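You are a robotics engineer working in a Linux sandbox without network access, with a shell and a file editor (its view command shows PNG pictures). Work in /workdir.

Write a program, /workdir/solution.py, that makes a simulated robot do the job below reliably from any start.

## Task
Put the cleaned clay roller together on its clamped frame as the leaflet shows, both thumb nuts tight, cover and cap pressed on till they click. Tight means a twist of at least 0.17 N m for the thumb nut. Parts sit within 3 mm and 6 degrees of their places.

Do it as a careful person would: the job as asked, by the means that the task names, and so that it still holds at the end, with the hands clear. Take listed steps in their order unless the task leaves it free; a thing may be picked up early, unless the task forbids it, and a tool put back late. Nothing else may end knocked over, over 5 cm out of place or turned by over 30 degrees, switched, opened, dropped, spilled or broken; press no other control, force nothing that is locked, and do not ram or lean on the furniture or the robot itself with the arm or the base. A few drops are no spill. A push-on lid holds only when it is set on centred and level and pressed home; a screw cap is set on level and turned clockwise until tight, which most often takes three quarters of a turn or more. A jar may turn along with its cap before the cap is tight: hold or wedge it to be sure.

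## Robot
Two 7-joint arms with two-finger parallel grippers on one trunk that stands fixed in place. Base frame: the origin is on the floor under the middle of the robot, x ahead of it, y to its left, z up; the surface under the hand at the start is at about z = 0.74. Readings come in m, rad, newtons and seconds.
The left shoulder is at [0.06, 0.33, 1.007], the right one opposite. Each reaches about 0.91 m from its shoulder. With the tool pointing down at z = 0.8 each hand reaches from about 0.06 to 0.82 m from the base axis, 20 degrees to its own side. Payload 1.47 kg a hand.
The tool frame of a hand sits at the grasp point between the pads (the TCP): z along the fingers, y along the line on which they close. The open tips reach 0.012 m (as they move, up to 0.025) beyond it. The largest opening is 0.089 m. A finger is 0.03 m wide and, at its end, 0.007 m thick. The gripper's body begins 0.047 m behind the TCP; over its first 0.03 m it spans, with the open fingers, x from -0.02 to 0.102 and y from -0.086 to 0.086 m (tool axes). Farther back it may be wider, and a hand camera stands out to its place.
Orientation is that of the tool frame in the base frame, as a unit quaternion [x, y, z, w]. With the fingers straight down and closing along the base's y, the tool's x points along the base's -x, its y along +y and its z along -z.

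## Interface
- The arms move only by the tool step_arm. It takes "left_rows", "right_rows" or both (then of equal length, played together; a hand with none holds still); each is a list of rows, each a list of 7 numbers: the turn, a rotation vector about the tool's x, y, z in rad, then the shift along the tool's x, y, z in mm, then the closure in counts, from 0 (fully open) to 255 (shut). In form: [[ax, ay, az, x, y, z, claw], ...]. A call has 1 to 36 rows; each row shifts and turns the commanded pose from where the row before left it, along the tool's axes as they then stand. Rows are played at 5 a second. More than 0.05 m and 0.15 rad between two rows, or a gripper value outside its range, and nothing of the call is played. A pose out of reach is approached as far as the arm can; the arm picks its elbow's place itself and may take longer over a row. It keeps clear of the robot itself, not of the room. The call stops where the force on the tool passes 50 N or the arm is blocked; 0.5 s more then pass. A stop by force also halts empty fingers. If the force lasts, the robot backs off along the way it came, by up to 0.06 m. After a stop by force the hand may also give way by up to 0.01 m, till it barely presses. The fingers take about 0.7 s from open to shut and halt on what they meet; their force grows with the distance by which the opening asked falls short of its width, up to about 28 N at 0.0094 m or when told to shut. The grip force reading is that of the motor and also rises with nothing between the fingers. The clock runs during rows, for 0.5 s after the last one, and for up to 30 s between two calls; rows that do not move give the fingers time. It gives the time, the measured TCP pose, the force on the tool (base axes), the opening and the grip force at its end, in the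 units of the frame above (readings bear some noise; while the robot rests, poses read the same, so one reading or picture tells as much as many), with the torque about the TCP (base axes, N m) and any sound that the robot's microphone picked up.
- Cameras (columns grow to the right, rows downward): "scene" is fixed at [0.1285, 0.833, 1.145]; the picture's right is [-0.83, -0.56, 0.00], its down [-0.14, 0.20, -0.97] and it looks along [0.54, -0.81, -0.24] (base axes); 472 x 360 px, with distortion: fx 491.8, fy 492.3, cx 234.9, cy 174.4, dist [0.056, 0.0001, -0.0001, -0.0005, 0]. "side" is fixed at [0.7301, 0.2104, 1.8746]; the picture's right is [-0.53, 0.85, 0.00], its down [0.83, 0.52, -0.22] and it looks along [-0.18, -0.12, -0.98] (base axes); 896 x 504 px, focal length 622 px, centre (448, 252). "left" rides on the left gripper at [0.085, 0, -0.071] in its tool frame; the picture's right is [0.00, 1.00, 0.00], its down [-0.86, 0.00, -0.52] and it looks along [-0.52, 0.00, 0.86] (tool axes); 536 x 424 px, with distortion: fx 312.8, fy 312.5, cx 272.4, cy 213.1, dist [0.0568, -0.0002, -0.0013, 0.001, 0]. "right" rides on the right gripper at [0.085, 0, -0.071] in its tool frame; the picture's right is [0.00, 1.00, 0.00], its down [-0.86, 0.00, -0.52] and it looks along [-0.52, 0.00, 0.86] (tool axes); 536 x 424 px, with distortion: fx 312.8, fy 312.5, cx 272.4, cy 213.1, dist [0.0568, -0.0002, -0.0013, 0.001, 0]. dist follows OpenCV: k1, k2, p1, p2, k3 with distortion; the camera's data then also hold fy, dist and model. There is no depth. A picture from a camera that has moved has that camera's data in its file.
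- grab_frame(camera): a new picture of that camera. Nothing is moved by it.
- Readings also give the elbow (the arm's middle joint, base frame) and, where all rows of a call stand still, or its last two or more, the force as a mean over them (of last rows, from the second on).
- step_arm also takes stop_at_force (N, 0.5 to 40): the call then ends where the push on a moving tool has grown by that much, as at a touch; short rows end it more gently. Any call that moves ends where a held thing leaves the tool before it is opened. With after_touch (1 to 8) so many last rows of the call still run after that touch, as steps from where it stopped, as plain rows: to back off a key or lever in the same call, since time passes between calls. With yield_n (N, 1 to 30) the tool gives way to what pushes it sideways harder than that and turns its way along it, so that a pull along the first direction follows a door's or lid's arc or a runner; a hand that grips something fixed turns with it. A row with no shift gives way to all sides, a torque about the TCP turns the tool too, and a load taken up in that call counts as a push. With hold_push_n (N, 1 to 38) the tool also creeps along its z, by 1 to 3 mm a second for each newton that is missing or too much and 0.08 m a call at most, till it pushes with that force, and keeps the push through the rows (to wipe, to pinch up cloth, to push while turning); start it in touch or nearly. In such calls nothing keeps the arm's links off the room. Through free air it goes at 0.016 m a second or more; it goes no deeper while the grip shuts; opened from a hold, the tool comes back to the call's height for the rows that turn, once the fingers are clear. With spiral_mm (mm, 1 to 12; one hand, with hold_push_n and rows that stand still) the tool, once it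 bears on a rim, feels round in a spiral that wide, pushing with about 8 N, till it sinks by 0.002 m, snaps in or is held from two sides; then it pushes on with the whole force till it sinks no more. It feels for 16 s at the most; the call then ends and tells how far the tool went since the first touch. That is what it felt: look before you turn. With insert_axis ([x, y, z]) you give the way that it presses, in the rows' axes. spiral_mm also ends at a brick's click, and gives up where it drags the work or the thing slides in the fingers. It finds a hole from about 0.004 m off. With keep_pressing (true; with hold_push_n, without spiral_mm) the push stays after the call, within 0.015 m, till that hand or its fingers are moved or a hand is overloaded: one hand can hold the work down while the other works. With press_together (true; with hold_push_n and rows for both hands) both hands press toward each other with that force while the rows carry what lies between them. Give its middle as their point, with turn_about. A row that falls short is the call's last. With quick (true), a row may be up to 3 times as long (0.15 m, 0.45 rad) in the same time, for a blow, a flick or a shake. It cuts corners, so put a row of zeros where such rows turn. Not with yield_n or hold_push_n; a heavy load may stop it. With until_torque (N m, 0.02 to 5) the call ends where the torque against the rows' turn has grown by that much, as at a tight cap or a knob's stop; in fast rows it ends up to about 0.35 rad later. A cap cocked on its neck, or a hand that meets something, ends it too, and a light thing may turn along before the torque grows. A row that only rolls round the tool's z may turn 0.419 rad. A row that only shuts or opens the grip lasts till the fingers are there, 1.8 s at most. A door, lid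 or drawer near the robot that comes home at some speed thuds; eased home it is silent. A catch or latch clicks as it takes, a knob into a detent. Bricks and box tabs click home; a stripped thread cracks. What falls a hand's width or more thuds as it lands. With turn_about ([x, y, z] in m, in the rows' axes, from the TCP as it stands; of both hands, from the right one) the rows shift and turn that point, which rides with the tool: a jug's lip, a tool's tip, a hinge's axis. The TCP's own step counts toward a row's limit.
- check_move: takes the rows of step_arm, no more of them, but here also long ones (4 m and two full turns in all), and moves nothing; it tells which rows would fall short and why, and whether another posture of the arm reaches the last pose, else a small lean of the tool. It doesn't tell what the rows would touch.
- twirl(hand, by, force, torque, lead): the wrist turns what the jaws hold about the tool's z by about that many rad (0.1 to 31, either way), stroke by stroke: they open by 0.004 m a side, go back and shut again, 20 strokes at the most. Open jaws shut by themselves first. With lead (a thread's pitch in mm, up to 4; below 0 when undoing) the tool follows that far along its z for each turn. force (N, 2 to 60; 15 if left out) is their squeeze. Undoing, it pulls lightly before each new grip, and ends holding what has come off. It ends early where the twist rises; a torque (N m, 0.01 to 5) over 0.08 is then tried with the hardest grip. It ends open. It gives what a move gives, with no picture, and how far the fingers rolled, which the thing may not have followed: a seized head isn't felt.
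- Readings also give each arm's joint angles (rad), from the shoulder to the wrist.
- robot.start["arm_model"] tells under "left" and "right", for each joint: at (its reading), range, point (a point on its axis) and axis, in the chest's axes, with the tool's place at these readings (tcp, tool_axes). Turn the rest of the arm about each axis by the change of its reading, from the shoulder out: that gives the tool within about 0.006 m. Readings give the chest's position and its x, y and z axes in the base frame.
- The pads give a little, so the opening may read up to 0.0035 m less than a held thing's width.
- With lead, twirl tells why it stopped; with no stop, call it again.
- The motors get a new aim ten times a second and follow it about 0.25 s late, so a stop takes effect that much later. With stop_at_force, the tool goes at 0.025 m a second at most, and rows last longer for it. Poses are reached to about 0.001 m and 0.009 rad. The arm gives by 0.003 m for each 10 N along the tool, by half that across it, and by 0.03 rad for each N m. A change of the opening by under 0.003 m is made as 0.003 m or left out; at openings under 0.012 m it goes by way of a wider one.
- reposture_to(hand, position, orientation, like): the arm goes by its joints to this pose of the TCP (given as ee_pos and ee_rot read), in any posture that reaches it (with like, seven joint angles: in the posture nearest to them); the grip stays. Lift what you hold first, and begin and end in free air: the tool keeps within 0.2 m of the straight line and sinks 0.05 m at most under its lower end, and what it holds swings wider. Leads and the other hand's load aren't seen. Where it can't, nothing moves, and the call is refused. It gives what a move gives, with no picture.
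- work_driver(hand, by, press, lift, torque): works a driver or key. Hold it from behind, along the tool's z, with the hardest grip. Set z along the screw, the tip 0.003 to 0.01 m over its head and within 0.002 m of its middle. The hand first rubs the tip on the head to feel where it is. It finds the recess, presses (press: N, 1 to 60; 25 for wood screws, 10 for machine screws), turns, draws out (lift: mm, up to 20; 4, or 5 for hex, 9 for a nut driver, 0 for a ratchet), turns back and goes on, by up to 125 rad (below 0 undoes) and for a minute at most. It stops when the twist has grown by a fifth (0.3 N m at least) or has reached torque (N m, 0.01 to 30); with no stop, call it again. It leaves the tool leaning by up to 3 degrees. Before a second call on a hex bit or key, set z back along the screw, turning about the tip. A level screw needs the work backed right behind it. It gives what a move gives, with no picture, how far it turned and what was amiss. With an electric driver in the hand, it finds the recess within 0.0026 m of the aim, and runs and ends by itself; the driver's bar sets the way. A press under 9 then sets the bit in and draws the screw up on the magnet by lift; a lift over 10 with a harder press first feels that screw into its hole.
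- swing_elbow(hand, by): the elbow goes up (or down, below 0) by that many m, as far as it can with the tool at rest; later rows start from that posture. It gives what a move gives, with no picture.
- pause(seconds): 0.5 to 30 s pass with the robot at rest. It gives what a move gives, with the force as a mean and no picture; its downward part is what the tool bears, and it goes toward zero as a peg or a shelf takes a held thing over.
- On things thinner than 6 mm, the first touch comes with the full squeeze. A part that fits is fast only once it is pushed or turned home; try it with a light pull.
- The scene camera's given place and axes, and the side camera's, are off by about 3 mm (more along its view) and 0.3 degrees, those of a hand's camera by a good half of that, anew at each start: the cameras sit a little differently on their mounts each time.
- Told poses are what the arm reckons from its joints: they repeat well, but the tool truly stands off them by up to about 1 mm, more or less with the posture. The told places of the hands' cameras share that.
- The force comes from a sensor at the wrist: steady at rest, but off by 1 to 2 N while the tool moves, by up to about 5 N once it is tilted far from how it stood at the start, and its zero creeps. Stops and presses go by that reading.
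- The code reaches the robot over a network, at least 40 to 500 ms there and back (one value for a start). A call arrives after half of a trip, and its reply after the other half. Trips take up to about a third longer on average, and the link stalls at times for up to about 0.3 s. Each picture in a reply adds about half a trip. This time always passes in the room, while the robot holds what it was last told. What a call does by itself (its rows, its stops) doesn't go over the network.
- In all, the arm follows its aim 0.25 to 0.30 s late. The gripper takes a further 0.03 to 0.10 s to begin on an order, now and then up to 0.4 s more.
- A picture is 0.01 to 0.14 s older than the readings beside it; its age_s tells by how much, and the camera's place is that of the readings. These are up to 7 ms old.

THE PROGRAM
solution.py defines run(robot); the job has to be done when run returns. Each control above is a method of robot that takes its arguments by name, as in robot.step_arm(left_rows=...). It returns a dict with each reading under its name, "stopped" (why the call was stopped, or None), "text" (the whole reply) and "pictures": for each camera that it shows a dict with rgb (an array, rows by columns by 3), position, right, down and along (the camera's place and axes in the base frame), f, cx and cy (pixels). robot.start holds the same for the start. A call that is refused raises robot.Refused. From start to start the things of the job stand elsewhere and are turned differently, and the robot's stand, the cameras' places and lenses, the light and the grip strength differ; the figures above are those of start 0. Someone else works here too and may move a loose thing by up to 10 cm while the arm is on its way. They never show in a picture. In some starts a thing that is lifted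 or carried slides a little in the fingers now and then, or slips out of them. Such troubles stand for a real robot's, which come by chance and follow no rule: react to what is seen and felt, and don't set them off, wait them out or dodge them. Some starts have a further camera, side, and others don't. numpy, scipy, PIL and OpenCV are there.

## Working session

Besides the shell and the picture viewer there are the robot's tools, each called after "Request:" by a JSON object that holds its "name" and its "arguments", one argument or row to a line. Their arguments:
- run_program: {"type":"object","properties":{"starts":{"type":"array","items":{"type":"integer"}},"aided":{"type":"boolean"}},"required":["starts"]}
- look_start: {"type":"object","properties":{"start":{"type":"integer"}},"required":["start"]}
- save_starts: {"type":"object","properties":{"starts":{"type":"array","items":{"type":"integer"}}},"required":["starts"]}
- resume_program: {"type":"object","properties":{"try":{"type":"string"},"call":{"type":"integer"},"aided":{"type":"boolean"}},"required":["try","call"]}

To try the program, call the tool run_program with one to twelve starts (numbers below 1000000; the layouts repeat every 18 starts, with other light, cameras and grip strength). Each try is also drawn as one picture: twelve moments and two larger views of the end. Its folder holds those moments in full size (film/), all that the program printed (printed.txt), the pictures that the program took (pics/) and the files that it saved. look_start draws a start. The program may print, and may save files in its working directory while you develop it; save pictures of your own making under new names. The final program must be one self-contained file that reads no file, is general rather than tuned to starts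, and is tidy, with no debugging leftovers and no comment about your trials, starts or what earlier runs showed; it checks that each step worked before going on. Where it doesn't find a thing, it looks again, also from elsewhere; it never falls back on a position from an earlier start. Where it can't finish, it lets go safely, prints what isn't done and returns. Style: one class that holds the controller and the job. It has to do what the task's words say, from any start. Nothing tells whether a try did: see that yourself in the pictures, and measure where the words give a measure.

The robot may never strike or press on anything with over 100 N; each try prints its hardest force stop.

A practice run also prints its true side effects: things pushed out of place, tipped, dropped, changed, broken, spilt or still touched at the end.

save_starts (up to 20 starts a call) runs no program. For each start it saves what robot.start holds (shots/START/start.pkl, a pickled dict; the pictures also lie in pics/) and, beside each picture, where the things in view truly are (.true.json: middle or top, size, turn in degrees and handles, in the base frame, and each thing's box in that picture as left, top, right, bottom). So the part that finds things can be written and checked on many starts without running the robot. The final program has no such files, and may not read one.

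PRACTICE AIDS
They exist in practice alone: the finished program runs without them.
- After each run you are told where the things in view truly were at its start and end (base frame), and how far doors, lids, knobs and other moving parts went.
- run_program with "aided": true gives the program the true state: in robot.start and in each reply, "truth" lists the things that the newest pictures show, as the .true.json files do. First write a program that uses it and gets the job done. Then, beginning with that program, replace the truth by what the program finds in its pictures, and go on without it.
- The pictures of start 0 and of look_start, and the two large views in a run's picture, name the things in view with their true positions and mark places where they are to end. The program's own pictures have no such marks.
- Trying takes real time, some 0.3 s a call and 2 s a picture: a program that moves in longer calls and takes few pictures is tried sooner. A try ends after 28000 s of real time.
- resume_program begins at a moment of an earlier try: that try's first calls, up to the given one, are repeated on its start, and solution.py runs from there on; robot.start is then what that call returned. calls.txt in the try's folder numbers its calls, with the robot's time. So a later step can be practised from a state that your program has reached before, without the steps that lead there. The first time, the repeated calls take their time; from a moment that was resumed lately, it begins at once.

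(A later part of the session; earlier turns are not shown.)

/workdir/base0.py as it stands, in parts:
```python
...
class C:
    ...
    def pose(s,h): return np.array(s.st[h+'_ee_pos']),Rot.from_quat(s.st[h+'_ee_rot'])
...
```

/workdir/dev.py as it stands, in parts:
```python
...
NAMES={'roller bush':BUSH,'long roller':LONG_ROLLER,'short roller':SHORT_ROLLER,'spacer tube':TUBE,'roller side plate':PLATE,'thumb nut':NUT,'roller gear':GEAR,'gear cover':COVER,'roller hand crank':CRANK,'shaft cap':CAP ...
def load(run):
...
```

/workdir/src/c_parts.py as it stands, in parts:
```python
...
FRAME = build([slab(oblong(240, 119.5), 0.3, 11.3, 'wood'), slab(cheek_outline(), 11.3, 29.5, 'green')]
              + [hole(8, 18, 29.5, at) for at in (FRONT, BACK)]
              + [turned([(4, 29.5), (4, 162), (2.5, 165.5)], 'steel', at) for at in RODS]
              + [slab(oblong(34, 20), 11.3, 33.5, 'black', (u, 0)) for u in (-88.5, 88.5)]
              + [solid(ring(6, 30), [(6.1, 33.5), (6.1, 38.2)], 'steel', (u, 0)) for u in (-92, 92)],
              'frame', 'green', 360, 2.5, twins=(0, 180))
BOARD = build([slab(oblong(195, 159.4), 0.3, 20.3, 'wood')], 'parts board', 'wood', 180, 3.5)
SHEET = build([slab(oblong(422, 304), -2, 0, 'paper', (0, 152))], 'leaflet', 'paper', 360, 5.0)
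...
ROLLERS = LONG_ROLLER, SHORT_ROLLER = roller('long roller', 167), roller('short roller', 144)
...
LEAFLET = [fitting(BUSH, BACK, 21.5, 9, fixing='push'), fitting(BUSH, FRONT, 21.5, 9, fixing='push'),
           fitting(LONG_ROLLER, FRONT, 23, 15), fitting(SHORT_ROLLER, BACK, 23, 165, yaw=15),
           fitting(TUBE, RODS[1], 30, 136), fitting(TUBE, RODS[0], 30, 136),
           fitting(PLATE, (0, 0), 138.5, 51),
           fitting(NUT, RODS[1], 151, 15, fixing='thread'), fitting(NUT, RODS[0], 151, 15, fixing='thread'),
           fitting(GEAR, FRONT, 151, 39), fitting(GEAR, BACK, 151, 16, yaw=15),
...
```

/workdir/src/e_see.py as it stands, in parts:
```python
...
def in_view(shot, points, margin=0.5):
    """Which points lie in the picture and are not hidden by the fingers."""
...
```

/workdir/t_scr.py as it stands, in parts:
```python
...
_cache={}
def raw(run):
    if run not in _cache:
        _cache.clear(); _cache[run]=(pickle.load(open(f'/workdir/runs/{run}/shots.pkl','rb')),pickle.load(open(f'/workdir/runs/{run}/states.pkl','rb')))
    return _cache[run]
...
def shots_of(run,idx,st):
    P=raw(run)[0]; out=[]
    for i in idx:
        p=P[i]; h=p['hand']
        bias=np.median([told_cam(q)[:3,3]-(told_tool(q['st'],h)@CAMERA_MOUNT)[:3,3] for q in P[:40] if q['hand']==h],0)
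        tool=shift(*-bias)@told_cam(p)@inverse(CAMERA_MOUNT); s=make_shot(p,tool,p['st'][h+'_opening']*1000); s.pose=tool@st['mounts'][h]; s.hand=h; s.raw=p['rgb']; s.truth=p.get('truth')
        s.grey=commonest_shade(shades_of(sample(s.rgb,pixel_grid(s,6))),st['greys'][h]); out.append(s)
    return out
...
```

```bash
cd /workdir; export OMP_NUM_THREADS=1 PYTHONPATH=.:$PYTHONPATH; grep -n "snap\|found\|scrutiny\|=====" runs/031_start5738/log.txt | sed -n 1,60p | cut -c1-110 | awk '{printf "%s | ", $0} END{print ""}' | sed 's/left long roller//g; s/right long roller/R/g' | cut -c1-3000; python3 - <<'P'
import pickle,numpy as np,cv2
P=pickle.load(open('runs/031_start5738/shots.pkl','rb')); print(len(P))
ims=[]
for k in range(13,25):
    im=cv2.resize(np.ascontiguousarray(P[k]['rgb']),(375,297)); cv2.putText(im,str(k),(3,14),0,0.5,(255,255,0),1); ims.append(im)
cv2.imwrite('/tmp/mon.png',np.vstack([np.hstack(ims[k:k+4]) for k in range(0,12,4)])[...,::-1])
P
```

```text
2:#2 snap 0 left  | 95:#5 snap 1 left  | 111:#15 snap 2 left  | 118:===== 2 long roller doubtful t 410.9 adv 0 12:45 | 120:#18 snap 3  | 122:#21 snap 4  | 125:#25 snap 5  | 138:===== 2 long roller lost t 441.1 adv 1 12:46 | 140:#28 snap 6  | 141:  found long roller [806.32 -22.2  758.78] ERR [-2.45  0.95  2.22] yaw -0.0 lean 93.8 true tilt 90 foot -4 | 143:#31 snap 7  | 145:#34 snap 8  | 148:#38 snap 9  | 160:  scrutiny long roller certain [814.61  60.38 751.13] ERR [0.61 0.38 0.13] yaw 0.3 lean 90.2 true tilt 90  | 161:===== 2 long roller certain t 498.6 adv 2 12:48 | 165:#42 snap 10  | 169:#44 snap 11  | 178:#50 snap 12  | 187:===== 2 long roller lost t 553.8 adv 3 12:49 | 189:#59 snap 13  | 190:  found long roller [839.93 148.3  750.4 ] ERR [ 90.25 101.22  -5.  ] yaw 24.5 lean 86.8 true tilt 102 foo |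 192:#62 snap 14  | 195:#66 snap 15  | 198:#70 snap 16  | 210:  scrutiny long roller certain [833.76 228.99 752.94] ERR [92.76 98.99 -7.06] yaw 24.8 lean 89.9 true tilt | 211:===== 2 long roller certain t 595.6 adv 4 12:50 | 215:===== 2 long roller lost t 595.6 adv 5 12:50 | 217:#73 snap 17  | 218:  found long roller [853.94 -70.29 748.79] ERR [ 105.16 -117.84   -0.6 ] yaw 19.4 lean 82.7 true tilt 102  | 220:#76 snap 18  | 222:#79 snap 19  | 225:#83 snap 20  | 237:  scrutiny long roller certain [846.48  21.94 752.66] ERR [ 105.48 -108.06   -7.34] yaw 24.4 lean 89.1 tru | 238:===== 2 long roller certain t 643.2 adv 6 12:51 | 242:===== 2 long roller lost t 643.2 adv 7 12:51 | 244:#86 snap 21  | 245:  found long roller [854.34 -86.15 749.93] ERR [ 107.7  -132.88   -7.82] yaw 26.4 lean 88.5 true tilt 102  | 249:#92 snap 22 R | 252:#96 snap 23 R | 255:#100 snap 24 R | 268:===== 2 long roller lost t 717.0 adv 8 12:53 | 271:#104 snap 25 R | 273:#107 snap 26 R | 276:#112 snap 27  | 279:#117 snap 28 R | 282:#122 snap 29  | 284:#125 snap 30  | 287:#129 snap 31  | 289:#132 snap 32  | 293:#138 snap 33 R | 296:#143 snap 34  | 299:#148 snap 35 R | 302:#153 snap 36  | 305:#158 snap 37 R | 308:#163 snap 38  | 311:#168 snap 39 R | 314:#173 snap 40  | 317:#178 snap 41 R | 318:  found long roller [853.16 -72.47 750.03] ERR [ 104.96 -119.54   -3.41] yaw 23.8 lean 85.5 true tilt 102  | 321:#183 snap 42  | 
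72
```

View /tmp/mon.png

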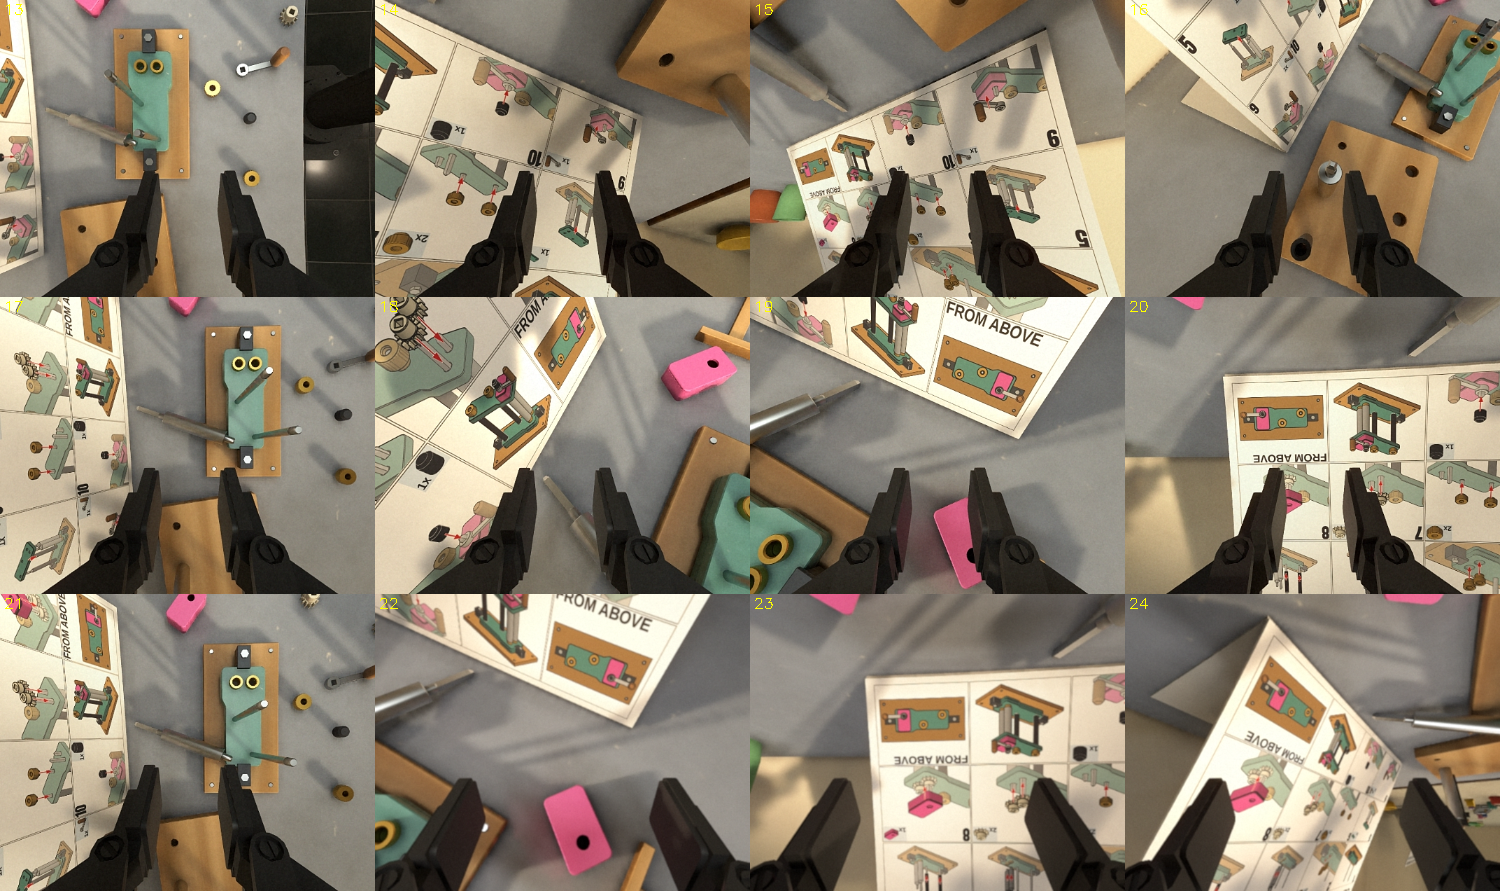

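```bash
cd /workdir; sed -n '/^def credit/,$p' src/e_see.py; sed -n '20,290p' src/f_find.py
```

```text
DOUBTFUL, LIKELY, CLEAR, SURE = 0.22, 0.3, 0.34, 0.45  # credits of a sighting
SURVEY = [(540, 590), (430, 400), (640, 400), (640, 130), (430, 130),
          (430, -140), (640, -140), (640, -410), (430, -410), (540, -600)]
LOOKOUTS = list(itertools.product((420, 660), (520, 270, 20, -230, -480, -700)))
MAP_CORNER, MAP_CELL, MAP_SHAPE = (100, -900), 3, (330, 600)
LEDGES = 0.0, 11.5, 20.3, 29.5, 150.0  # the table, the frame's foot, the parts board, the cheek, the side plate


def shades_of(rgb):
    red, green, blue = np.moveaxis(np.log(rgb + 6), -1, 0)
    return np.stack([red - green, green - blue, (red + green + blue) / 3], -1)


def commonest_shade(shades, guess):
    """The centre of the cluster of shades that lies nearest to the guess."""
    for width in (0.1, 0.07, 0.05, 0.04, 0.04):
        weights = np.exp(-np.sum(((shades - guess) / (width, width, 0.5)) ** 2, 1))
        guess = (weights @ shades + 20 * guess) / (weights.sum() + 20)
    return guess


def likeness(shot, pixels, material):
    """How much (0 to 1) the picture looks like that material at these pixels."""
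    shades = (shades_of(sample(shot.rgb, pixels)) - shot.grey)[..., None, :]
    return np.exp(-0.5 * np.min(np.sum(((shades - SHADES[material]) / SHADE_SPREAD) ** 2, -1), -1))


def pixel_grid(shot, spacing):
    height, width = shot.rgb.shape[:2]
    return np.mgrid[4:width - 4:spacing, 4:height - 4:spacing].reshape(2, -1).T


def colour_match(model, pose, shots, others=()):
    """The share of the model's surface in view that has its colour in the pictures."""
    matches = [[]]
    for shot in shots:
        points, colours = in_sight(facing_skin, model, pose, shot, others)
        pixels = project(shot, apply(pose, points))
        matches += [likeness(shot, pixels[colours == colour], colour) for colour in set(colours)]
    matches = np.concatenate(matches)
    return matches.sum() / (len(matches) + 10)


def resting(model, stance):
    """The model's pose when it rests on the table in this stance, its centre over the origin."""
    pose = turn(X, stance[0]) @ turn(Z, stance[1]) @ shift(*-model.centre)
    return shift(z=TABLE - (apply(pose, model.cloud)[:, 2].min() if stance[0] else -model.centre[2])) @ pose


@functools.cache
def set_downs(model):
    """(toll, stance as set down, stance at rest): a part may be let go tipped, as long as it falls back."""
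    found = [(0, stance, stance) for stance in model.stances]
    for tilt, side in sorted({(tilt, side) for tilt, own in model.stances for _, side in model.stances
                              if tilt == 0 or tilt < 180 and side == own}):
        heights = [apply(resting(model, (tilt + extra, side)), model.skin.mean(0))[2] for extra in range(6, 90, 3)]
        brink = 6 + 3 * np.argmax(np.diff(heights) < 0)
        found += [(4 * share ** 2, (tilt + share * brink, side), (tilt, side)) for share in (0.35, 0.55, 0.75)]
    return found


def cells(points):
    """Indices of these points in a map of the table."""
    return tuple(np.clip((points[..., k] - MAP_CORNER[k]) // MAP_CELL, 0, MAP_SHAPE[k] - 1).astype(int)
                 for k in (0, 1))


def map_points(z):
    x, y = (np.indices(MAP_SHAPE) + 0.5) * MAP_CELL + np.reshape(MAP_CORNER, (2, 1, 1))
    return np.dstack([x, y, np.full(MAP_SHAPE, z)])


def height_map(things):
    heights = np.zeros(MAP_SHAPE, np.float32)
    for model, pose in things:
        points = apply(pose, model.cloud)
        np.maximum.at(heights, cells(points), points[:, 2] - TABLE)
    return cv2.morphologyEx(heights, cv2.MORPH_CLOSE, np.ones((3, 3)))


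def vicinity(model, pose, reach):
    """A map of where the model would be if it had strayed from that pose by no more than the reach."""
    return np.hypot(*(map_points(0) - apply(pose, model.centre)).T[:2]).T < reach + model.radius


def table_top(likenesses):
    """A map of the rectangle that holds all the wide patches which look like the table."""
    wide = cv2.morphologyEx(np.uint8(likenesses > 0.55), cv2.MORPH_OPEN, np.ones((25, 25)))
    return cv2.rectangle(np.zeros(MAP_SHAPE, np.uint8), cv2.boundingRect(wide), 1, cv2.FILLED) > 0


def ledges(others, area):
    """Heights over the table at which a thing may stand, each with a map of where in that area it can."""
    heights = height_map([other for other in others if other[0] in (FRAME, BOARD, PLATE)])
    return [(level, area & (cv2.dilate(np.uint8(np.abs(heights - level) < 3), np.ones((7, 7))) > 0))
            for level in LEDGES]


def edge_match(shot, view, grain, points, directions):
    """How well (0 to 1) edges at these points agree with the gradients of a blurred view."""
    pixels, normals = picture_normals(shot, points, directions)
    contrast = grain * edge_strength(view, pixels, normals) / sample(view.level, pixels)[..., 0]
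    return contrast / (contrast + 0.03)


def grain_of(model, shot, centre):
    """The blur (pixels) at which the model still shows its shape."""
    size = 20 if model in ROLLERS else model.radius
    return max(size * shot.lens[0, 0] / np.linalg.norm(shot.pose[:3, 3] - centre) / 13, 1)


def open_spots(shot, pixels, z, floors, others):
    """Where these pixels' rays reach that height over a floor, as far as no known thing is in the way."""
    if not len(pixels):
        return np.zeros((0, 3))
    spots = [on_level(shot, pixels, z + level) for level, _ in floors]
    unclaimed = visible(shot, on_level(shot, pixels, TABLE), [other for other in others if other[0].bands])
    spots = np.concatenate([points[where[cells(points)] & unclaimed] for points, (_, where) in zip(spots, floors)])
    spots = spots[np.hypot(*(spots - shot.pose[:3, 3]).T[:2]) < 700]
    return spots[visible(shot, spots, others)]


def batches(count, samples):
    """Slices that split so many candidates into lots of a modest size."""
    size = 40000 // samples
    return [slice(first, first + size) for first in range(0, count, size)]


def streaks(model, shot, floors, others):
    """A roller on its side shines in a streak between darker flanks; gives the best (score, pose) pairs by that."""
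    light = np.log(shot.rgb.min(2) + 6)
    pixels = pixel_grid(shot, 3)
    glint = sample(cv2.morphologyEx(light, cv2.MORPH_TOPHAT, np.ones((31, 31)))[..., None], pixels)[:, 0]
    spots = open_spots(shot, pixels[glint > 0.25], TABLE + 17, floors, others)
    spins = np.array([turn(Z, yaw) @ turn(X, 90) for yaw in range(0, 180, 3)])
    spot, spin = np.indices((len(spots), len(spins))).reshape(2, -1)
    for along, kept in ((np.arange(-40, 41, 40), 6000), (np.arange(-78, 79, 4), 300)):
        grid = np.array(list(itertools.product((0, -8.5, 8.5), [0], along)))
        grids, scores = np.array([apply(pose, grid) for pose in spins]), np.zeros(len(spot))
        for lot in batches(len(spot), len(grid)):
            pixels = project(shot, grids[spin[lot]] + spots[spot[lot], None])
            middle, *flanks = np.split(sample(light[..., None], pixels)[..., 0], 3, 1)
            ridge = np.tanh(2 * (middle - np.max(flanks, 0)))
            scores[lot] = np.where(np.abs(along) < 50, ridge, -0.5 * np.maximum(ridge, 0)).mean(1)
        best = np.argsort(-scores)[:kept]
        scores, spot, spin = scores[best], spot[best], spin[best]
    found = [(score, shift(*spots[i] - 6 * Z) @ spins[k] @ shift(z=-64)) for score, i, k in zip(scores, spot, spin)]
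    return [(score, polish(model, pose @ shift(z=64) @ turn(Y, yaw) @ shift(z=-64), [shot], (0, 0, 30, 0, 0, 45),
                           neighbours(model, pose, others), pose[:3, :3]))
            for score, pose in distinct(model, found, 3) for yaw in (0, 180)]


def sweep(model, stance, shot, floors, others):
    """Tries a resting pose at every heading on all that has its colour; gives the best (score, pose) pairs."""
    eye = apply(inverse(stance), (0, 0, TABLE + 370))
    edges, directions, *_ = facing_edges(model, eye)
    skin, colours = facing_skin(model, eye, 600)
    inland = np.linalg.norm(skin[:, None] - edges, axis=2).min(1) * (colours == model.colour)
    anchor = apply(stance, skin[np.argmax(inland)])
    grain = grain_of(model, shot, on_level(shot, shot.lens[:2, 2], TABLE)[0])
    view = gradients(shot.rgb, grain)
    pixels = pixel_grid(shot, 1.3 * grain)
    pixels = pixels[likeness(shot, pixels, model.colour) > np.maximum(likeness(shot, pixels, 'table'), 0.25)]
    spots = open_spots(shot, pixels, anchor[2], floors, others)
    period = model.symmetry if abs(stance[2, 2]) > 0.9 else 360
    spins = [turn(Z, yaw) @ shift(*-anchor) @ stance for yaw in np.arange(0, period or 1, 7.5)]
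    spot, spin = np.indices((len(spots), len(spins))).reshape(2, -1)
    scores, random = np.zeros(len(spot)), np.random.default_rng(0)

    def placed(points, lot):
        return np.array([apply(pose, points) for pose in spins])[spin[lot]] + spots[spot[lot], None]

    for samples, kept in ((6, 12000), (14, 2000), (40, 300), (100, 300)):
        picked, patches = random.integers(len(edges), size=samples), random.integers(len(skin), size=samples // 2)
        for lot in batches(len(spot), samples):
            points, ahead = placed(edges[picked], lot), placed(edges[picked] + directions[picked], lot)
            scores[lot] += edge_match(shot, view, grain, points, ahead - points).sum(1)
            for colour in set(colours[patches]):
                points = placed(skin[patches][colours[patches] == colour], lot)
                scores[lot] += likeness(shot, project(shot, points), colour).sum(1)
        best = np.argsort(-scores)[:kept]
        scores, spot, spin = scores[best], spot[best], spin[best]
    return distinct(model, [(score / 240, shift(*spots[i]) @ spins[k]) for score, i, k in zip(scores, spot, spin)], 4)


def best_of(scored):
    return max(scored, key=lambda pair: pair[0], default=(0.0, None))


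def distinct(model, scored, count):
    """The best of these (score, pose) pairs that differ from one another."""
    chosen = []
    for score, pose in sorted(scored, key=lambda pair: -pair[0]):
        marks = apply(pose, model.centre + model.radius * np.array([0 * Z, Z, X * (model.symmetry == 360)]))
        if all(np.linalg.norm(marks - other, axis=1).max() > 0.35 * model.radius for *_, other in chosen):
            chosen.append((score, pose, marks))
            if len(chosen) == count:
                break
    return [(score, pose) for score, pose, _ in chosen]


def polish(model, pose, shots, reach, others=(), axes=np.eye(3), pivot=None, effort=1):
    """Searches for a better pose within that reach (along and about the axes), in ever finer rounds."""
    basis, random = np.kron(np.eye(2), axes) * np.array(reach, float), np.random.default_rng(0)
    centre = apply(pose, model.centre if pivot is None else pivot)
    views = []
    for shot in shots:
        points, directions, *_ = in_sight(facing_edges, model, pose, shot, others)
        skin, colours = in_sight(facing_skin, model, pose, shot, others)
        if len(points) > 15:
            picked, grain = random.integers(len(points), size=70), min(grain_of(model, shot, centre), 3)
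            views.append((shot, gradients(shot.rgb, grain), grain, apply(pose, points[picked]),
                          directions[picked] @ pose[:3, :3].T, apply(pose, skin[colours == model.colour][:25])))
    states = np.r_[np.zeros((1, 6)), random.uniform(-1, 1, (700 * effort, 6))]
    for scatter in (0.2, 0.1, 0.05, 0.0):
        twists = states @ basis.T
        spins, scores = Rotation.from_rotvec(np.radians(twists[:, 3:])).as_matrix(), np.zeros(len(states))

        def moved(points):
            return (points - centre) @ spins.transpose(0, 2, 1) + (centre + twists[:, None, :3])

        for shot, view, grain, points, directions, skin in views:
            scores += edge_match(shot, view, grain, moved(points), directions).sum(1)
            scores += likeness(shot, project(shot, moved(skin)), model.colour).sum(1)
        best = states[np.argsort(-scores)[:12 * effort]]
        states = np.clip(np.r_[best, random.normal(np.repeat(best, 16, 0), scatter)], -1, 1)
    return nudged(pose, basis @ best[0], centre) if views else pose


def credit(model, pose, shots, support, others):
    """How sure (0 to 1) it is that the model stands at this pose, by its edges and its colours."""
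    return support * np.sqrt(colour_match(model, pose, shots, others))


def neighbours(model, pose, others):
    centre = apply(pose, model.centre)
    return [(other, place) for other, place in others
            if np.linalg.norm(apply(place, other.centre) - centre) < other.radius + model.radius + 90]


def plausible(model, pose, shots, others):
    """Whether the model would stand clear of the other things, with bare table or one of them around it."""
    others, points = neighbours(model, pose, others), apply(pose, model.coarse)
    centre = apply(pose, model.centre)
    core, rim = points - 3 * unit(points - centre), points + 9 * unit((points - centre) * (1, 1, 0))
    for other, place in others:
        if (inside(other.solids, apply(inverse(place), core)).mean() > 0.25
                or other.bands and model.bands and np.linalg.norm(apply(place, other.centre) - centre) < 15):
            return False
    parts = [other for other in others if other[0].bands and model.bands]
    if not any(visible(shot, on_level(shot, project(shot, centre), TABLE + 1), parts) for shot in shots) and parts:
        return False
    rim[:, 2] = TABLE + 0.5
    around = [likeness(shot, project(shot, rim[visible(shot, rim, [(model, pose), *others])]), 'ground')
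              for shot in shots]
    return model in (FRAME, PLATE) or np.mean(np.concatenate([np.ones(8), *around]) > 0.3) > 0.6


def grounded(model, pose, eye):
    """The pose moved along the line of sight until the model's lowest point is on the nearest ledge."""
    gaps = apply(pose, model.cloud)[:, 2].min() - TABLE - np.array(LEDGES)
    ray = apply(pose, model.centre) - eye
    return shift(*-ray / ray[2] * np.clip(min(gaps, key=abs), -6, 6)) @ pose


def flipped(model, pose, axis, degrees):
    """The pose turned about one of the model's own axes through its centre."""
    return pose @ shift(*model.centre) @ turn(axis, degrees) @ shift(*-model.centre)


def squared(model, pose):
```

```bash
cd /workdir; sed -n '290,385p' src/f_find.py; sed -n '1,19p' src/f_find.py; sed -n '/^def leaflet_pose/,$p' src/f_find.py; sed -n '/^def inside/,/^def [a-z]/p' src/b_solid.py; cat t_stock.py | head -40; ls runs/*/shots.pkl | tr '\n' ' '
```

```text
def squared(model, pose):
    """A round part that lies on its side is rolled until its x axis is level."""
    return pose if model.symmetry else pose @ turn(Z, -roll_of(pose))


def sunk(model, pose):
    return max(TABLE - apply(pose, model.cloud)[:, 2].min(), 0)


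def examine(model, pose, shots, others, reach):
    """Settles a pose that may be off by that reach, or turned to a like heading. Gives (credit, pose)."""
    near = neighbours(model, pose, others)
    seeing = [shot for shot in shots if in_view(shot, apply(pose, model.coarse)).mean() > 0.3]
    if not seeing:
        return 0.0, pose
    level = abs(pose[2, 2]) > 0.9
    spin = 16 if model is GEAR else 10 if model.symmetry or not level else 0
    starts = [(pose, 0.25, 0.2) if level else (pose, 0.4, 8)]
    if model is PLATE:
        starts = [(shift(*pose[:2, 3], TABLE) @ turn(Z, heading(pose)), 0.25, 0.2), (pose, 3, 12)]
    results = []
    for start, lift, tipping in starts:
        tries = [start]
        if reach:
            start = polish(model, start, seeing, (reach, reach, 4 * (lift - 0.25), tipping, tipping, spin), near)
            tries = [flipped(model, start, Z, yaw) for yaw in model.twins]
        if reach and model in ROLLERS and not level:  # its shine may draw it aside
            tries += [shift(*aside * np.cross(Z, pose[:3, 2])) @ place for place, asides
                      in ((pose, (-3, 0, 3)), (start, (-5, 5))) for aside in asides]
        for twin in tries:
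            for _ in range(1 if level else 2):
                twin = twin if level else grounded(model, twin, seeing[-1].pose[:3, 3])
                twin, support = fit(model, twin, seeing, (3, 3, lift, tipping / 2, tipping / 2, spin / 2), others=near)
            odd = max(min(abs(lean(twin) - tilt) for tilt, _ in (UPRIGHT, *model.stances)) - 15, 0)
            trust = 1 - 0.02 * lift - 0.03 * sunk(model, twin) - 0.02 * odd
            results.append((trust * credit(model, twin, seeing, support, near), squared(model, twin)))
    return best_of(results)


def shares_seen(model, pose, shots, others):
    """How much of the model each picture would show."""
    return [visible(shot, apply(pose, model.coarse), neighbours(model, pose, others)).mean() + 0.01 for shot in shots]


def locate(model, shots, others, stances, area):
    """The likeliest places of such a thing in an area of the map, as (credit, pose) pairs.
    What is partly out of view counts less."""
    floors = ledges(others, area)[:None if model.bands else 1]
    found = []
    for stance in stances:
        guesses = []
        for shot in shots:
            guesses += (streaks(model, shot, floors, others) if model in ROLLERS
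                        else sweep(model, resting(model, stance), shot, floors, others))
        found += [examine(model, pose, shots, others, 13) for _, pose in distinct(model, guesses, 5 + len(shots))]
    return [(score * np.any([in_view(shot, apply(pose, model.coarse)) for shot in shots], 0).mean()
             * min(max(shares_seen(model, pose, shots, others)) / 0.5, 1), pose)
            for score, pose in found if plausible(model, pose, shots, others)]


def weigh(model, pose, shots, others):
    """The mean credit of a pose in these pictures, each counting by how much of the model it shows."""
    others = neighbours(model, pose, others)
    shares = shares_seen(model, pose, shots, others)
    fits = [fit(model, pose, [shot], [0.4] * 6, (2, 1.5), others=others) for shot in shots]
    scores = [credit(model, near, [shot], support, others) for shot, (near, support) in zip(shots, fits)]
    return np.average(scores, weights=shares) * min(max(shares) / 0.5, 1) * (1 - 0.03 * sunk(model, pose))


def make_out(model, guess, seats, shots, others):
    """The likeliest (credit, pose) of a part in close pictures, whether it rests in a stance or lies aslant.
    Of poses with like credits, that one wins which accounts for more edges."""

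    def evidence(pair):
        near = neighbours(model, pair[1], others)
        outlines = [in_sight(facing_edges, model, pair[1], shot, near)[3] for shot in shots]
        return pair[0] * np.sum(1 + np.concatenate(outlines)) ** 0.75

    guesses = [guess, *seats] + [flipped(model, guess, X, 180)] * (INVERTED in model.stances)
    found = [examine(model, pose, shots, others, 5) for pose in guesses]
    found += locate(model, shots, others, model.stances, vicinity(model, guess, 50))
    scored = [(weigh(model, pose, shots, others), pose) for _, pose in distinct(model, found, 5)]
    reach = np.array([5, 5, 8] + [min(700 / model.radius, 35)] * 3)
    for count in (4, 2):
        for _, pose in distinct(model, scored, count):
            near = neighbours(model, pose, others)
            for scale, effort in ((1, 10 - count), (0.6, 3), (0.3, 2)):
                pose = polish(model, pose, shots, scale * reach, near, effort=effort)
            for yaw in model.twins:
                twin = fit(model, flipped(model, pose, Z, yaw), shots, (2, 2, 2, 5, 5, 5), others=near)[0]
                scored.append((0.9 * weigh(model, twin, shots, near), squared(model, twin)))
    return max(scored, key=evidence)


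def at_seat(model, pose, seat):
    error = inverse(seat) @ pose


# ---------------------------------------------------------------- finding things

# Shades of each material: log(red / green), log(green / blue) and log(brightness), less the table's.
SHADES = {'table': [(0, 0, 0.05), (0, 0.02, -0.3)],
          'ground': [(0, 0, 0.05), (0, 0.02, -0.3), (0.03, 0.05, -0.7), (0.23, 0.37, -0.05)],
          'paper': [(0.02, 0.1, 0.35), (0.03, 0.12, 0.1)],
          'wood': [(0.23, 0.37, -0.05), (0.14, 0.2, 0.1), (0.27, 0.4, -0.6)],
          'brass': [(-0.02, 0.17, 0.35), (0.05, 0.35, 0.3), (0.12, 0.55, 0.15), (0.24, 0.7, -0.2),
                    (0.2, 0.58, -0.5), (0.28, 0.8, -0.85), (0.35, 1, -1.3), (0.43, 1.05, -0.9), (0.52, 1.35, -0.7)],
          'ivory': [(0, 0.09, 0.4), (0.03, 0.15, 0.15), (0.07, 0.2, -0.3), (0.1, 0.2, -0.7)],
          'brown': [(0.26, 0.28, -0.3), (0.3, 0.34, -0.8), (0.3, 0.36, -1.3)],
          'pink': [(0.67, -0.35, 0.05), (0.48, -0.25, 0.1), (0.38, -0.21, 0.12), (0.65, -0.3, -0.6),
                   (0.77, -0.33, -0.35), (0.85, -0.32, -0.8), (0.85, -0.3, -1.15)],
          'green': [(-0.32, 0.1, -0.15), (-0.2, 0.05, 0.1), (-0.28, 0.1, -0.7)],
          'black': [(0.02, 0, -0.8), (0.06, 0.06, -1.3), (0.1, 0.1, -1.8), (0.18, 0.22, -1.4)],
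          'steel': [(0, 0, 0.4), (0, 0.02, -0.15), (0.06, 0.1, -0.57), (0.26, 0.4, -0.45)]}
SHADE_SPREAD = np.array([0.09, 0.14, 0.3], np.float32)
def leaflet_pose(contrast, frame, shots):
    """Finds the leaflet by the line behind the frame where the table gives way to paper, then by its edges."""
    strip = np.array(list(itertools.product(range(-210, 211, 20), (-12, -7.5, -3, 3, 7.5, 12), [0])))
    spots = frame[:3, 3] + list(itertools.product(range(100, 400, 2), range(-200, 201, 10), [0]))
    yaws = np.arange(-114, -65, 2)
    scores = np.array([contrast[cells(spots[:, None] + apply(turn(Z, yaw), strip))] @ np.sign(strip[:, 1])
                       for yaw in yaws])
    yaw, spot = np.unravel_index(np.argmax(scores), scores.shape)
    pose = shift(*spots[spot]) @ turn(Z, yaws[yaw]) @ turn(X, 60)
    pose = fit(SHEET, pose, shots, (1, 8, 1, 0.2, 0.2, 2), (9, 6, 3, 2), pivot=np.zeros(3))[0]
    ends = np.array(list(itertools.product((-210, 210), range(10, 300, 10), [0])))

    def brighter_inside(pose):
        total = 0.0
        for shot in shots:
            seen = ends[in_view(shot, apply(pose, ends))]
            inner, outer = (shades_of(sample(shot.rgb, project(shot, apply(pose, seen * (scale, 1, 1)))))[:, 2]
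                            for scale in (0.985, 1.015))
            total += np.clip(inner - outer, -0.2, 0.2).sum()
        return total

    return max((pose @ shift(aside) for aside in range(-40, 41, 2)), key=brighter_inside)
def inside(solids, points):
    flat = points.reshape(-1, 3)
    filled = np.zeros(len(flat), bool)
    for body in solids:
        if body.colour:
            filled |= within(body, flat)
    for body in solids:
        if not body.colour:
            filled[filled] = ~within(body, flat[filled])
    return filled.reshape(points.shape[:-1])


def edges_of(body, spacing):
from surveys import *
import sys,time
def stock(L,cache=True):
    S,T=survey(L)
    job=RollerAssembly(Record(start=pickle.load(open(f'/workdir/shots/{L}/start.pkl','rb'))))
    for h in HANDS: job.tune_camera(h,[s for s in S if s.hand==h])
    job.take_stock(S)
    pickle.dump(dict(things=[(t.model.name,t.pose,t.state) for t in job.things],clutter=job.clutter,bare=job.bare,greys=job.greys,mounts=job.mounts),open(f'/workdir/runs/{SURV[L]}/stock.pkl','wb'))
    return job,S,T
def cached(L,shots=False):
    job=RollerAssembly(Record(start=pickle.load(open(f'/workdir/shots/{L}/start.pkl','rb'))))
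    d=pickle.load(open(f'/workdir/runs/{SURV[L]}/stock.pkl','rb')); job.things.append(Record(model=SHEET))
    for t,(n,p,st) in zip(job.things,d.pop('things')): t.pose,t.state=p,st
    vars(job).update(d); job.frames=dict.fromkeys(HANDS,job.frame.pose)
    if not shots: return job
    S,T=survey(L); return job,[job.develop(s.hand,s) for s in S],T
if __name__=='__main__':
  for L in map(int,sys.argv[1:]):
    t0=time.time(); job,S,T=stock(L); dt=time.time()-t0
    items=[(NAMES[t['name']],true_pose(t)) for t in T if t['name'] in NAMES]; out=[]
    for t in job.things:
        m=t.model
        if t.state=='lost': out.append(m.name+':LOST'); continue
        if m is SHEET: out.append(f'leaf {(t.pose[:2,3]-job.frame.pose[:2,3]).round()} {heading(t.pose):.0f}')
        if m in (SHEET,FRAME): continue
        d,P=min([(np.linalg.norm(apply(t.pose,m.centre)-apply(P,m.centre)),P) for mm,P in items if mm is m],key=lambda x:x[0])
        a=abs(wrapped(heading(P)-heading(t.pose),m.symmetry)) if m.symmetry else 0
        sc=examine(m,t.pose,S,job.others(t),0)[0]
        out.append(f'{m.name.split()[0 if "roller" in m.name else -1][:5]}{sc*100:.0f}'+(f'(d{d:.0f})' if d>3 else '')+(f'(a{a:.0f})' if a>4 else '')+(f'(t{lean(t.pose):.0f})' if lean(t.pose)>3 else ''))
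    print(L,*out,len(job.clutter)//3,round(dt),flush=True)
runs/003_start0/shots.pkl runs/005_start0/shots.pkl runs/006_start0/shots.pkl runs/007_start0/shots.pkl runs/007_start24/shots.pkl runs/007_start6/shots.pkl runs/008_start0/shots.pkl runs/008_start7/shots.pkl runs/009_start9/shots.pkl runs/010_start19/shots.pkl runs/010_start20/shots.pkl runs/010_start21/shots.pkl runs/010_start22/shots.pkl runs/010_start23/shots.pkl runs/010_start26/shots.pkl runs/010_start28/shots.pkl runs/010_start29/shots.pkl runs/011_start30/shots.pkl runs/011_start31/shots.pkl runs/011_start32/shots.pkl runs/011_start33/shots.pkl runs/011_start34/shots.pkl runs/011_start35/shots.pkl runs/011_start42/shots.pkl runs/012_start7/shots.pkl runs/013_start10/shots.pkl runs/013_start17/shots.pkl runs/013_start4/shots.pkl runs/013_start7/shots.pkl runs/014_start0/shots.pkl runs/014_start17/shots.pkl runs/014_start7/shots.pkl runs/015_start0/shots.pkl runs/015_start7/shots.pkl runs/016_start0/shots.pkl runs/016_start1/shots.pkl runs/016_start10/shots.pkl runs/016_start17/shots.pkl runs/016_start2/shots.pkl runs/016_start3/shots.pkl runs/016_start4/shots.pkl runs/016_start5/shots.pkl runs/017_start1/shots.pkl runs/017_start3/shots.pkl runs/017_start5/shots.pkl runs/018_start0/shots.pkl runs/018_start10/shots.pkl runs/018_start114/shots.pkl runs/018_start116/shots.pkl runs/018_start117/shots.pkl runs/018_start119/shots.pkl runs/018_start120/shots.pkl runs/018_start2/shots.pkl runs/019_start37/shots.pkl runs/019_start39/shots.pkl runs/019_start40/shots.pkl runs/019_start41/shots.pkl runs/019_start43/shots.pkl runs/019_start49/shots.pkl runs/019_start50/shots.pkl runs/019_start51/shots.pkl runs/019_start52/shots.pkl runs/019_start53/shots.pkl runs/020_start198/shots.pkl runs/020_start199/shots.pkl runs/020_start200/shots.pkl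 runs/020_start201/shots.pkl runs/020_start202/shots.pkl runs/020_start203/shots.pkl runs/020_start204/shots.pkl runs/020_start205/shots.pkl runs/020_start206/shots.pkl runs/020_start208/shots.pkl runs/020_start213/shots.pkl runs/021_start301/shots.pkl runs/021_start306/shots.pkl runs/021_start307/shots.pkl runs/021_start308/shots.pkl runs/022_start300/shots.pkl runs/022_start302/shots.pkl runs/022_start304/shots.pkl runs/022_start305/shots.pkl runs/022_start308/shots.pkl runs/022_start310/shots.pkl runs/022_start311/shots.pkl runs/024_start322/shots.pkl runs/024_start323/shots.pkl runs/024_start327/shots.pkl runs/028_start5738/shots.pkl runs/031_start5738/shots.pkl 
```

```bash
cd /workdir; export OMP_NUM_THREADS=1 PYTHONPATH=.:$PYTHONPATH; cat > t_roll.py <<'P'
from t_scr import *
import t_scr
def build_cases():
    out=[]
    for run in '021_start301 021_start306 021_start307 021_start308 022_start300 022_start302 022_start304 022_start305 022_start308 022_start310 022_start311 031_start5738'.split():
        if run.startswith('031'):
            start,d,things,_,_=pickle.load(open('state5738.pkl','rb')); names=[m.name for m in (FRAME,BOARD,*[s.model for s in LEAFLET],SHEET)]
            ST=[dict(d,things=[(n,*t) for n,t in zip(names,things)],shot=0)]; t_scr._cache.clear(); t_scr._cache[run]=(pickle.load(open(f'runs/{run}/shots.pkl','rb')),ST)
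        P,ST=raw(run)
        for i,p in enumerate(P):
            for t in p.get('truth') or []:
                m=NAMES.get(t['name'])
                if m in ROLLERS and 60<t['tilt']<120 and t['centre'][2]<0.785 and p['position'][2]>1.1:
                    st=[s for s in ST if s['shot']<=i][-1]; s=shots_of(run,[i],st)[0]
                    c=np.array(t['centre'])*1000
                    if not in_view(s,c[None])[0]: continue
                    others=[(n,q) for n,q,x in st['things'] if n!=m.name and x not in('lost','held')]
                    out.append((run,i,m.name,c,t,others,s))
    return out
if __name__=='__main__':
    C=build_cases(); print(len(C)); keep=[]
    for run,i,n,c,t,others,s in C:
        print(run[4:],i,n[:5],c.round(),t['tilt'],round(np.hypot(*(c-s.pose[:3,3])[:2])))
        if np.hypot(*(c-s.pose[:3,3])[:2])<330: keep.append((run,i,n,c,t,others,dict(rgb=s.raw,tool=s.tool,opening=s.opening,pose=s.pose,grey=s.grey,lens=s.lens,dist=s.dist)))
    pickle.dump(keep,open('rollcases.pkl','wb')); print(len(keep))
P
python3 t_roll.py | awk '{printf "%s | ", $0}' | sed 's/start//g'
```

```text
28 | 301 41 long  [613. 459. 751.] 90 201 | 306 29 short [685. 111. 751.] 90 68 | 307 28 long  [502.  82. 751.] 90 41 | 307 29 long  [502.  82. 751.] 90 84 | 307 30 long  [502.  82. 751.] 90 170 | 308 44 long  [677. 320. 772.] 90 24 | 308 45 long  [677. 320. 772.] 90 37 | 308 57 short [731. 249. 751.] 90 31 | 300 41 long  [373.  61. 751.] 90 69 | 300 42 long  [373.  61. 751.] 90 85 | 305 27 long  [488. 171. 751.] 90 57 | 308 23 long  [689. 328. 772.] 90 11 | 308 24 long  [689. 328. 772.] 90 24 | 308 36 short [764. 227. 751.] 90 61 | 308 37 short [764. 227. 751.] 90 85 | 311 28 short [548. 197. 751.] 90 140 | 5738 6 long  [814.  60. 751.] 90 185 | 5738 13 long  [741.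 130. 760.] 102 162 | 5738 17 long  [741. 130. 760.] 102 39 | 5738 21 long  [741. 130. 760.] 102 16 | 5738 26 long  [741. 130. 760.] 102 194 | 5738 29 long  [741. 130. 760.] 102 184 | 5738 31 long  [741. 130. 760.] 102 268 | 5738 32 long  [741. 130. 760.] 102 163 | 5738 46 long  [741. 130. 760.] 102 185 | 5738 49 long  [741. 130. 760.] 102 183 | 5738 51 long  [741. 130. 760.] 102 268 | 5738 52 long  [741. 130. 760.] 102 162 | 28 | 
```

```bash
cd /workdir && cmp solution.py final_025.txt && echo "solution == final_025" ; wc -l solution.py; diff -rq src src_bak025; ls; ls src; wc -l src/*
```

```text
solution == final_025
2021 solution.py
Files src/p_handle.py and src_bak025/p_handle.py differ
base0.py
build.py
calib1.py
calib2.pkl
calib2.py
calib3.py
colstat.py
colstat2.py
dev.py
dev_aided.py
dev_base.py
dev_cfg.py
dev_log.py
dev_res.py
dev_survey.py
dimfit.py
ed.py
final_023.txt
final_025.txt
fitleaf.py
fitparts.py
fitparts2.py
frames.json
frames.py
geo.py
lg.sh
ly.pkl
mk_ly.py
mk_mo.py
mkcases.py
mo0.pkl
mo1.pkl
mont.py
pics
plantest.py
rollcases.pkl
runs
shades.pkl
shots
shots.py
show.py
sm.sh
solution.py
src
src_bak016
src_bak018
src_bak019
src_bak020
src_bak021
src_bak022
src_bak023
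src_bak024
src_bak025
start0
state5738.pkl
surveys.py
t_cal.py
t_cal2.py
t_cal3.py
t_dist.py
t_end.py
t_fit.py
t_flip.py
t_flip2.py
t_fp.py
t_fr.py
t_hand.py
t_lint.py
t_loc.py
t_ly.py
t_ly2.py
t_mem.py
t_mem2.py
t_mo.py
t_pics.py
t_rank.py
t_rc.py
t_re.py
t_rec.py
t_roll.py
t_scr.py
t_sl2.py
t_slide.py
t_slips.py
t_sp.py
t_stock.py
t_surv.py
t_sw.py
t_sweep.py
t_syn.py
t_tab.py
t_v1.py
truth_all.py
v_adv.py
a_head.py
b_solid.py
c_parts.py
d_hand.py
e_see.py
f_find.py
m_move.py
n_look.py
o_plan.py
p_handle.py
q_job.py
   107 src/a_head.py
   109 src/b_solid.py
    97 src/c_parts.py
   212 src/d_hand.py
   217 src/e_see.py
   422 src/f_find.py
   202 src/m_move.py
   199 src/n_look.py
   138 src/o_plan.py
   244 src/p_handle.py
    75 src/q_job.py
  2022 total
```

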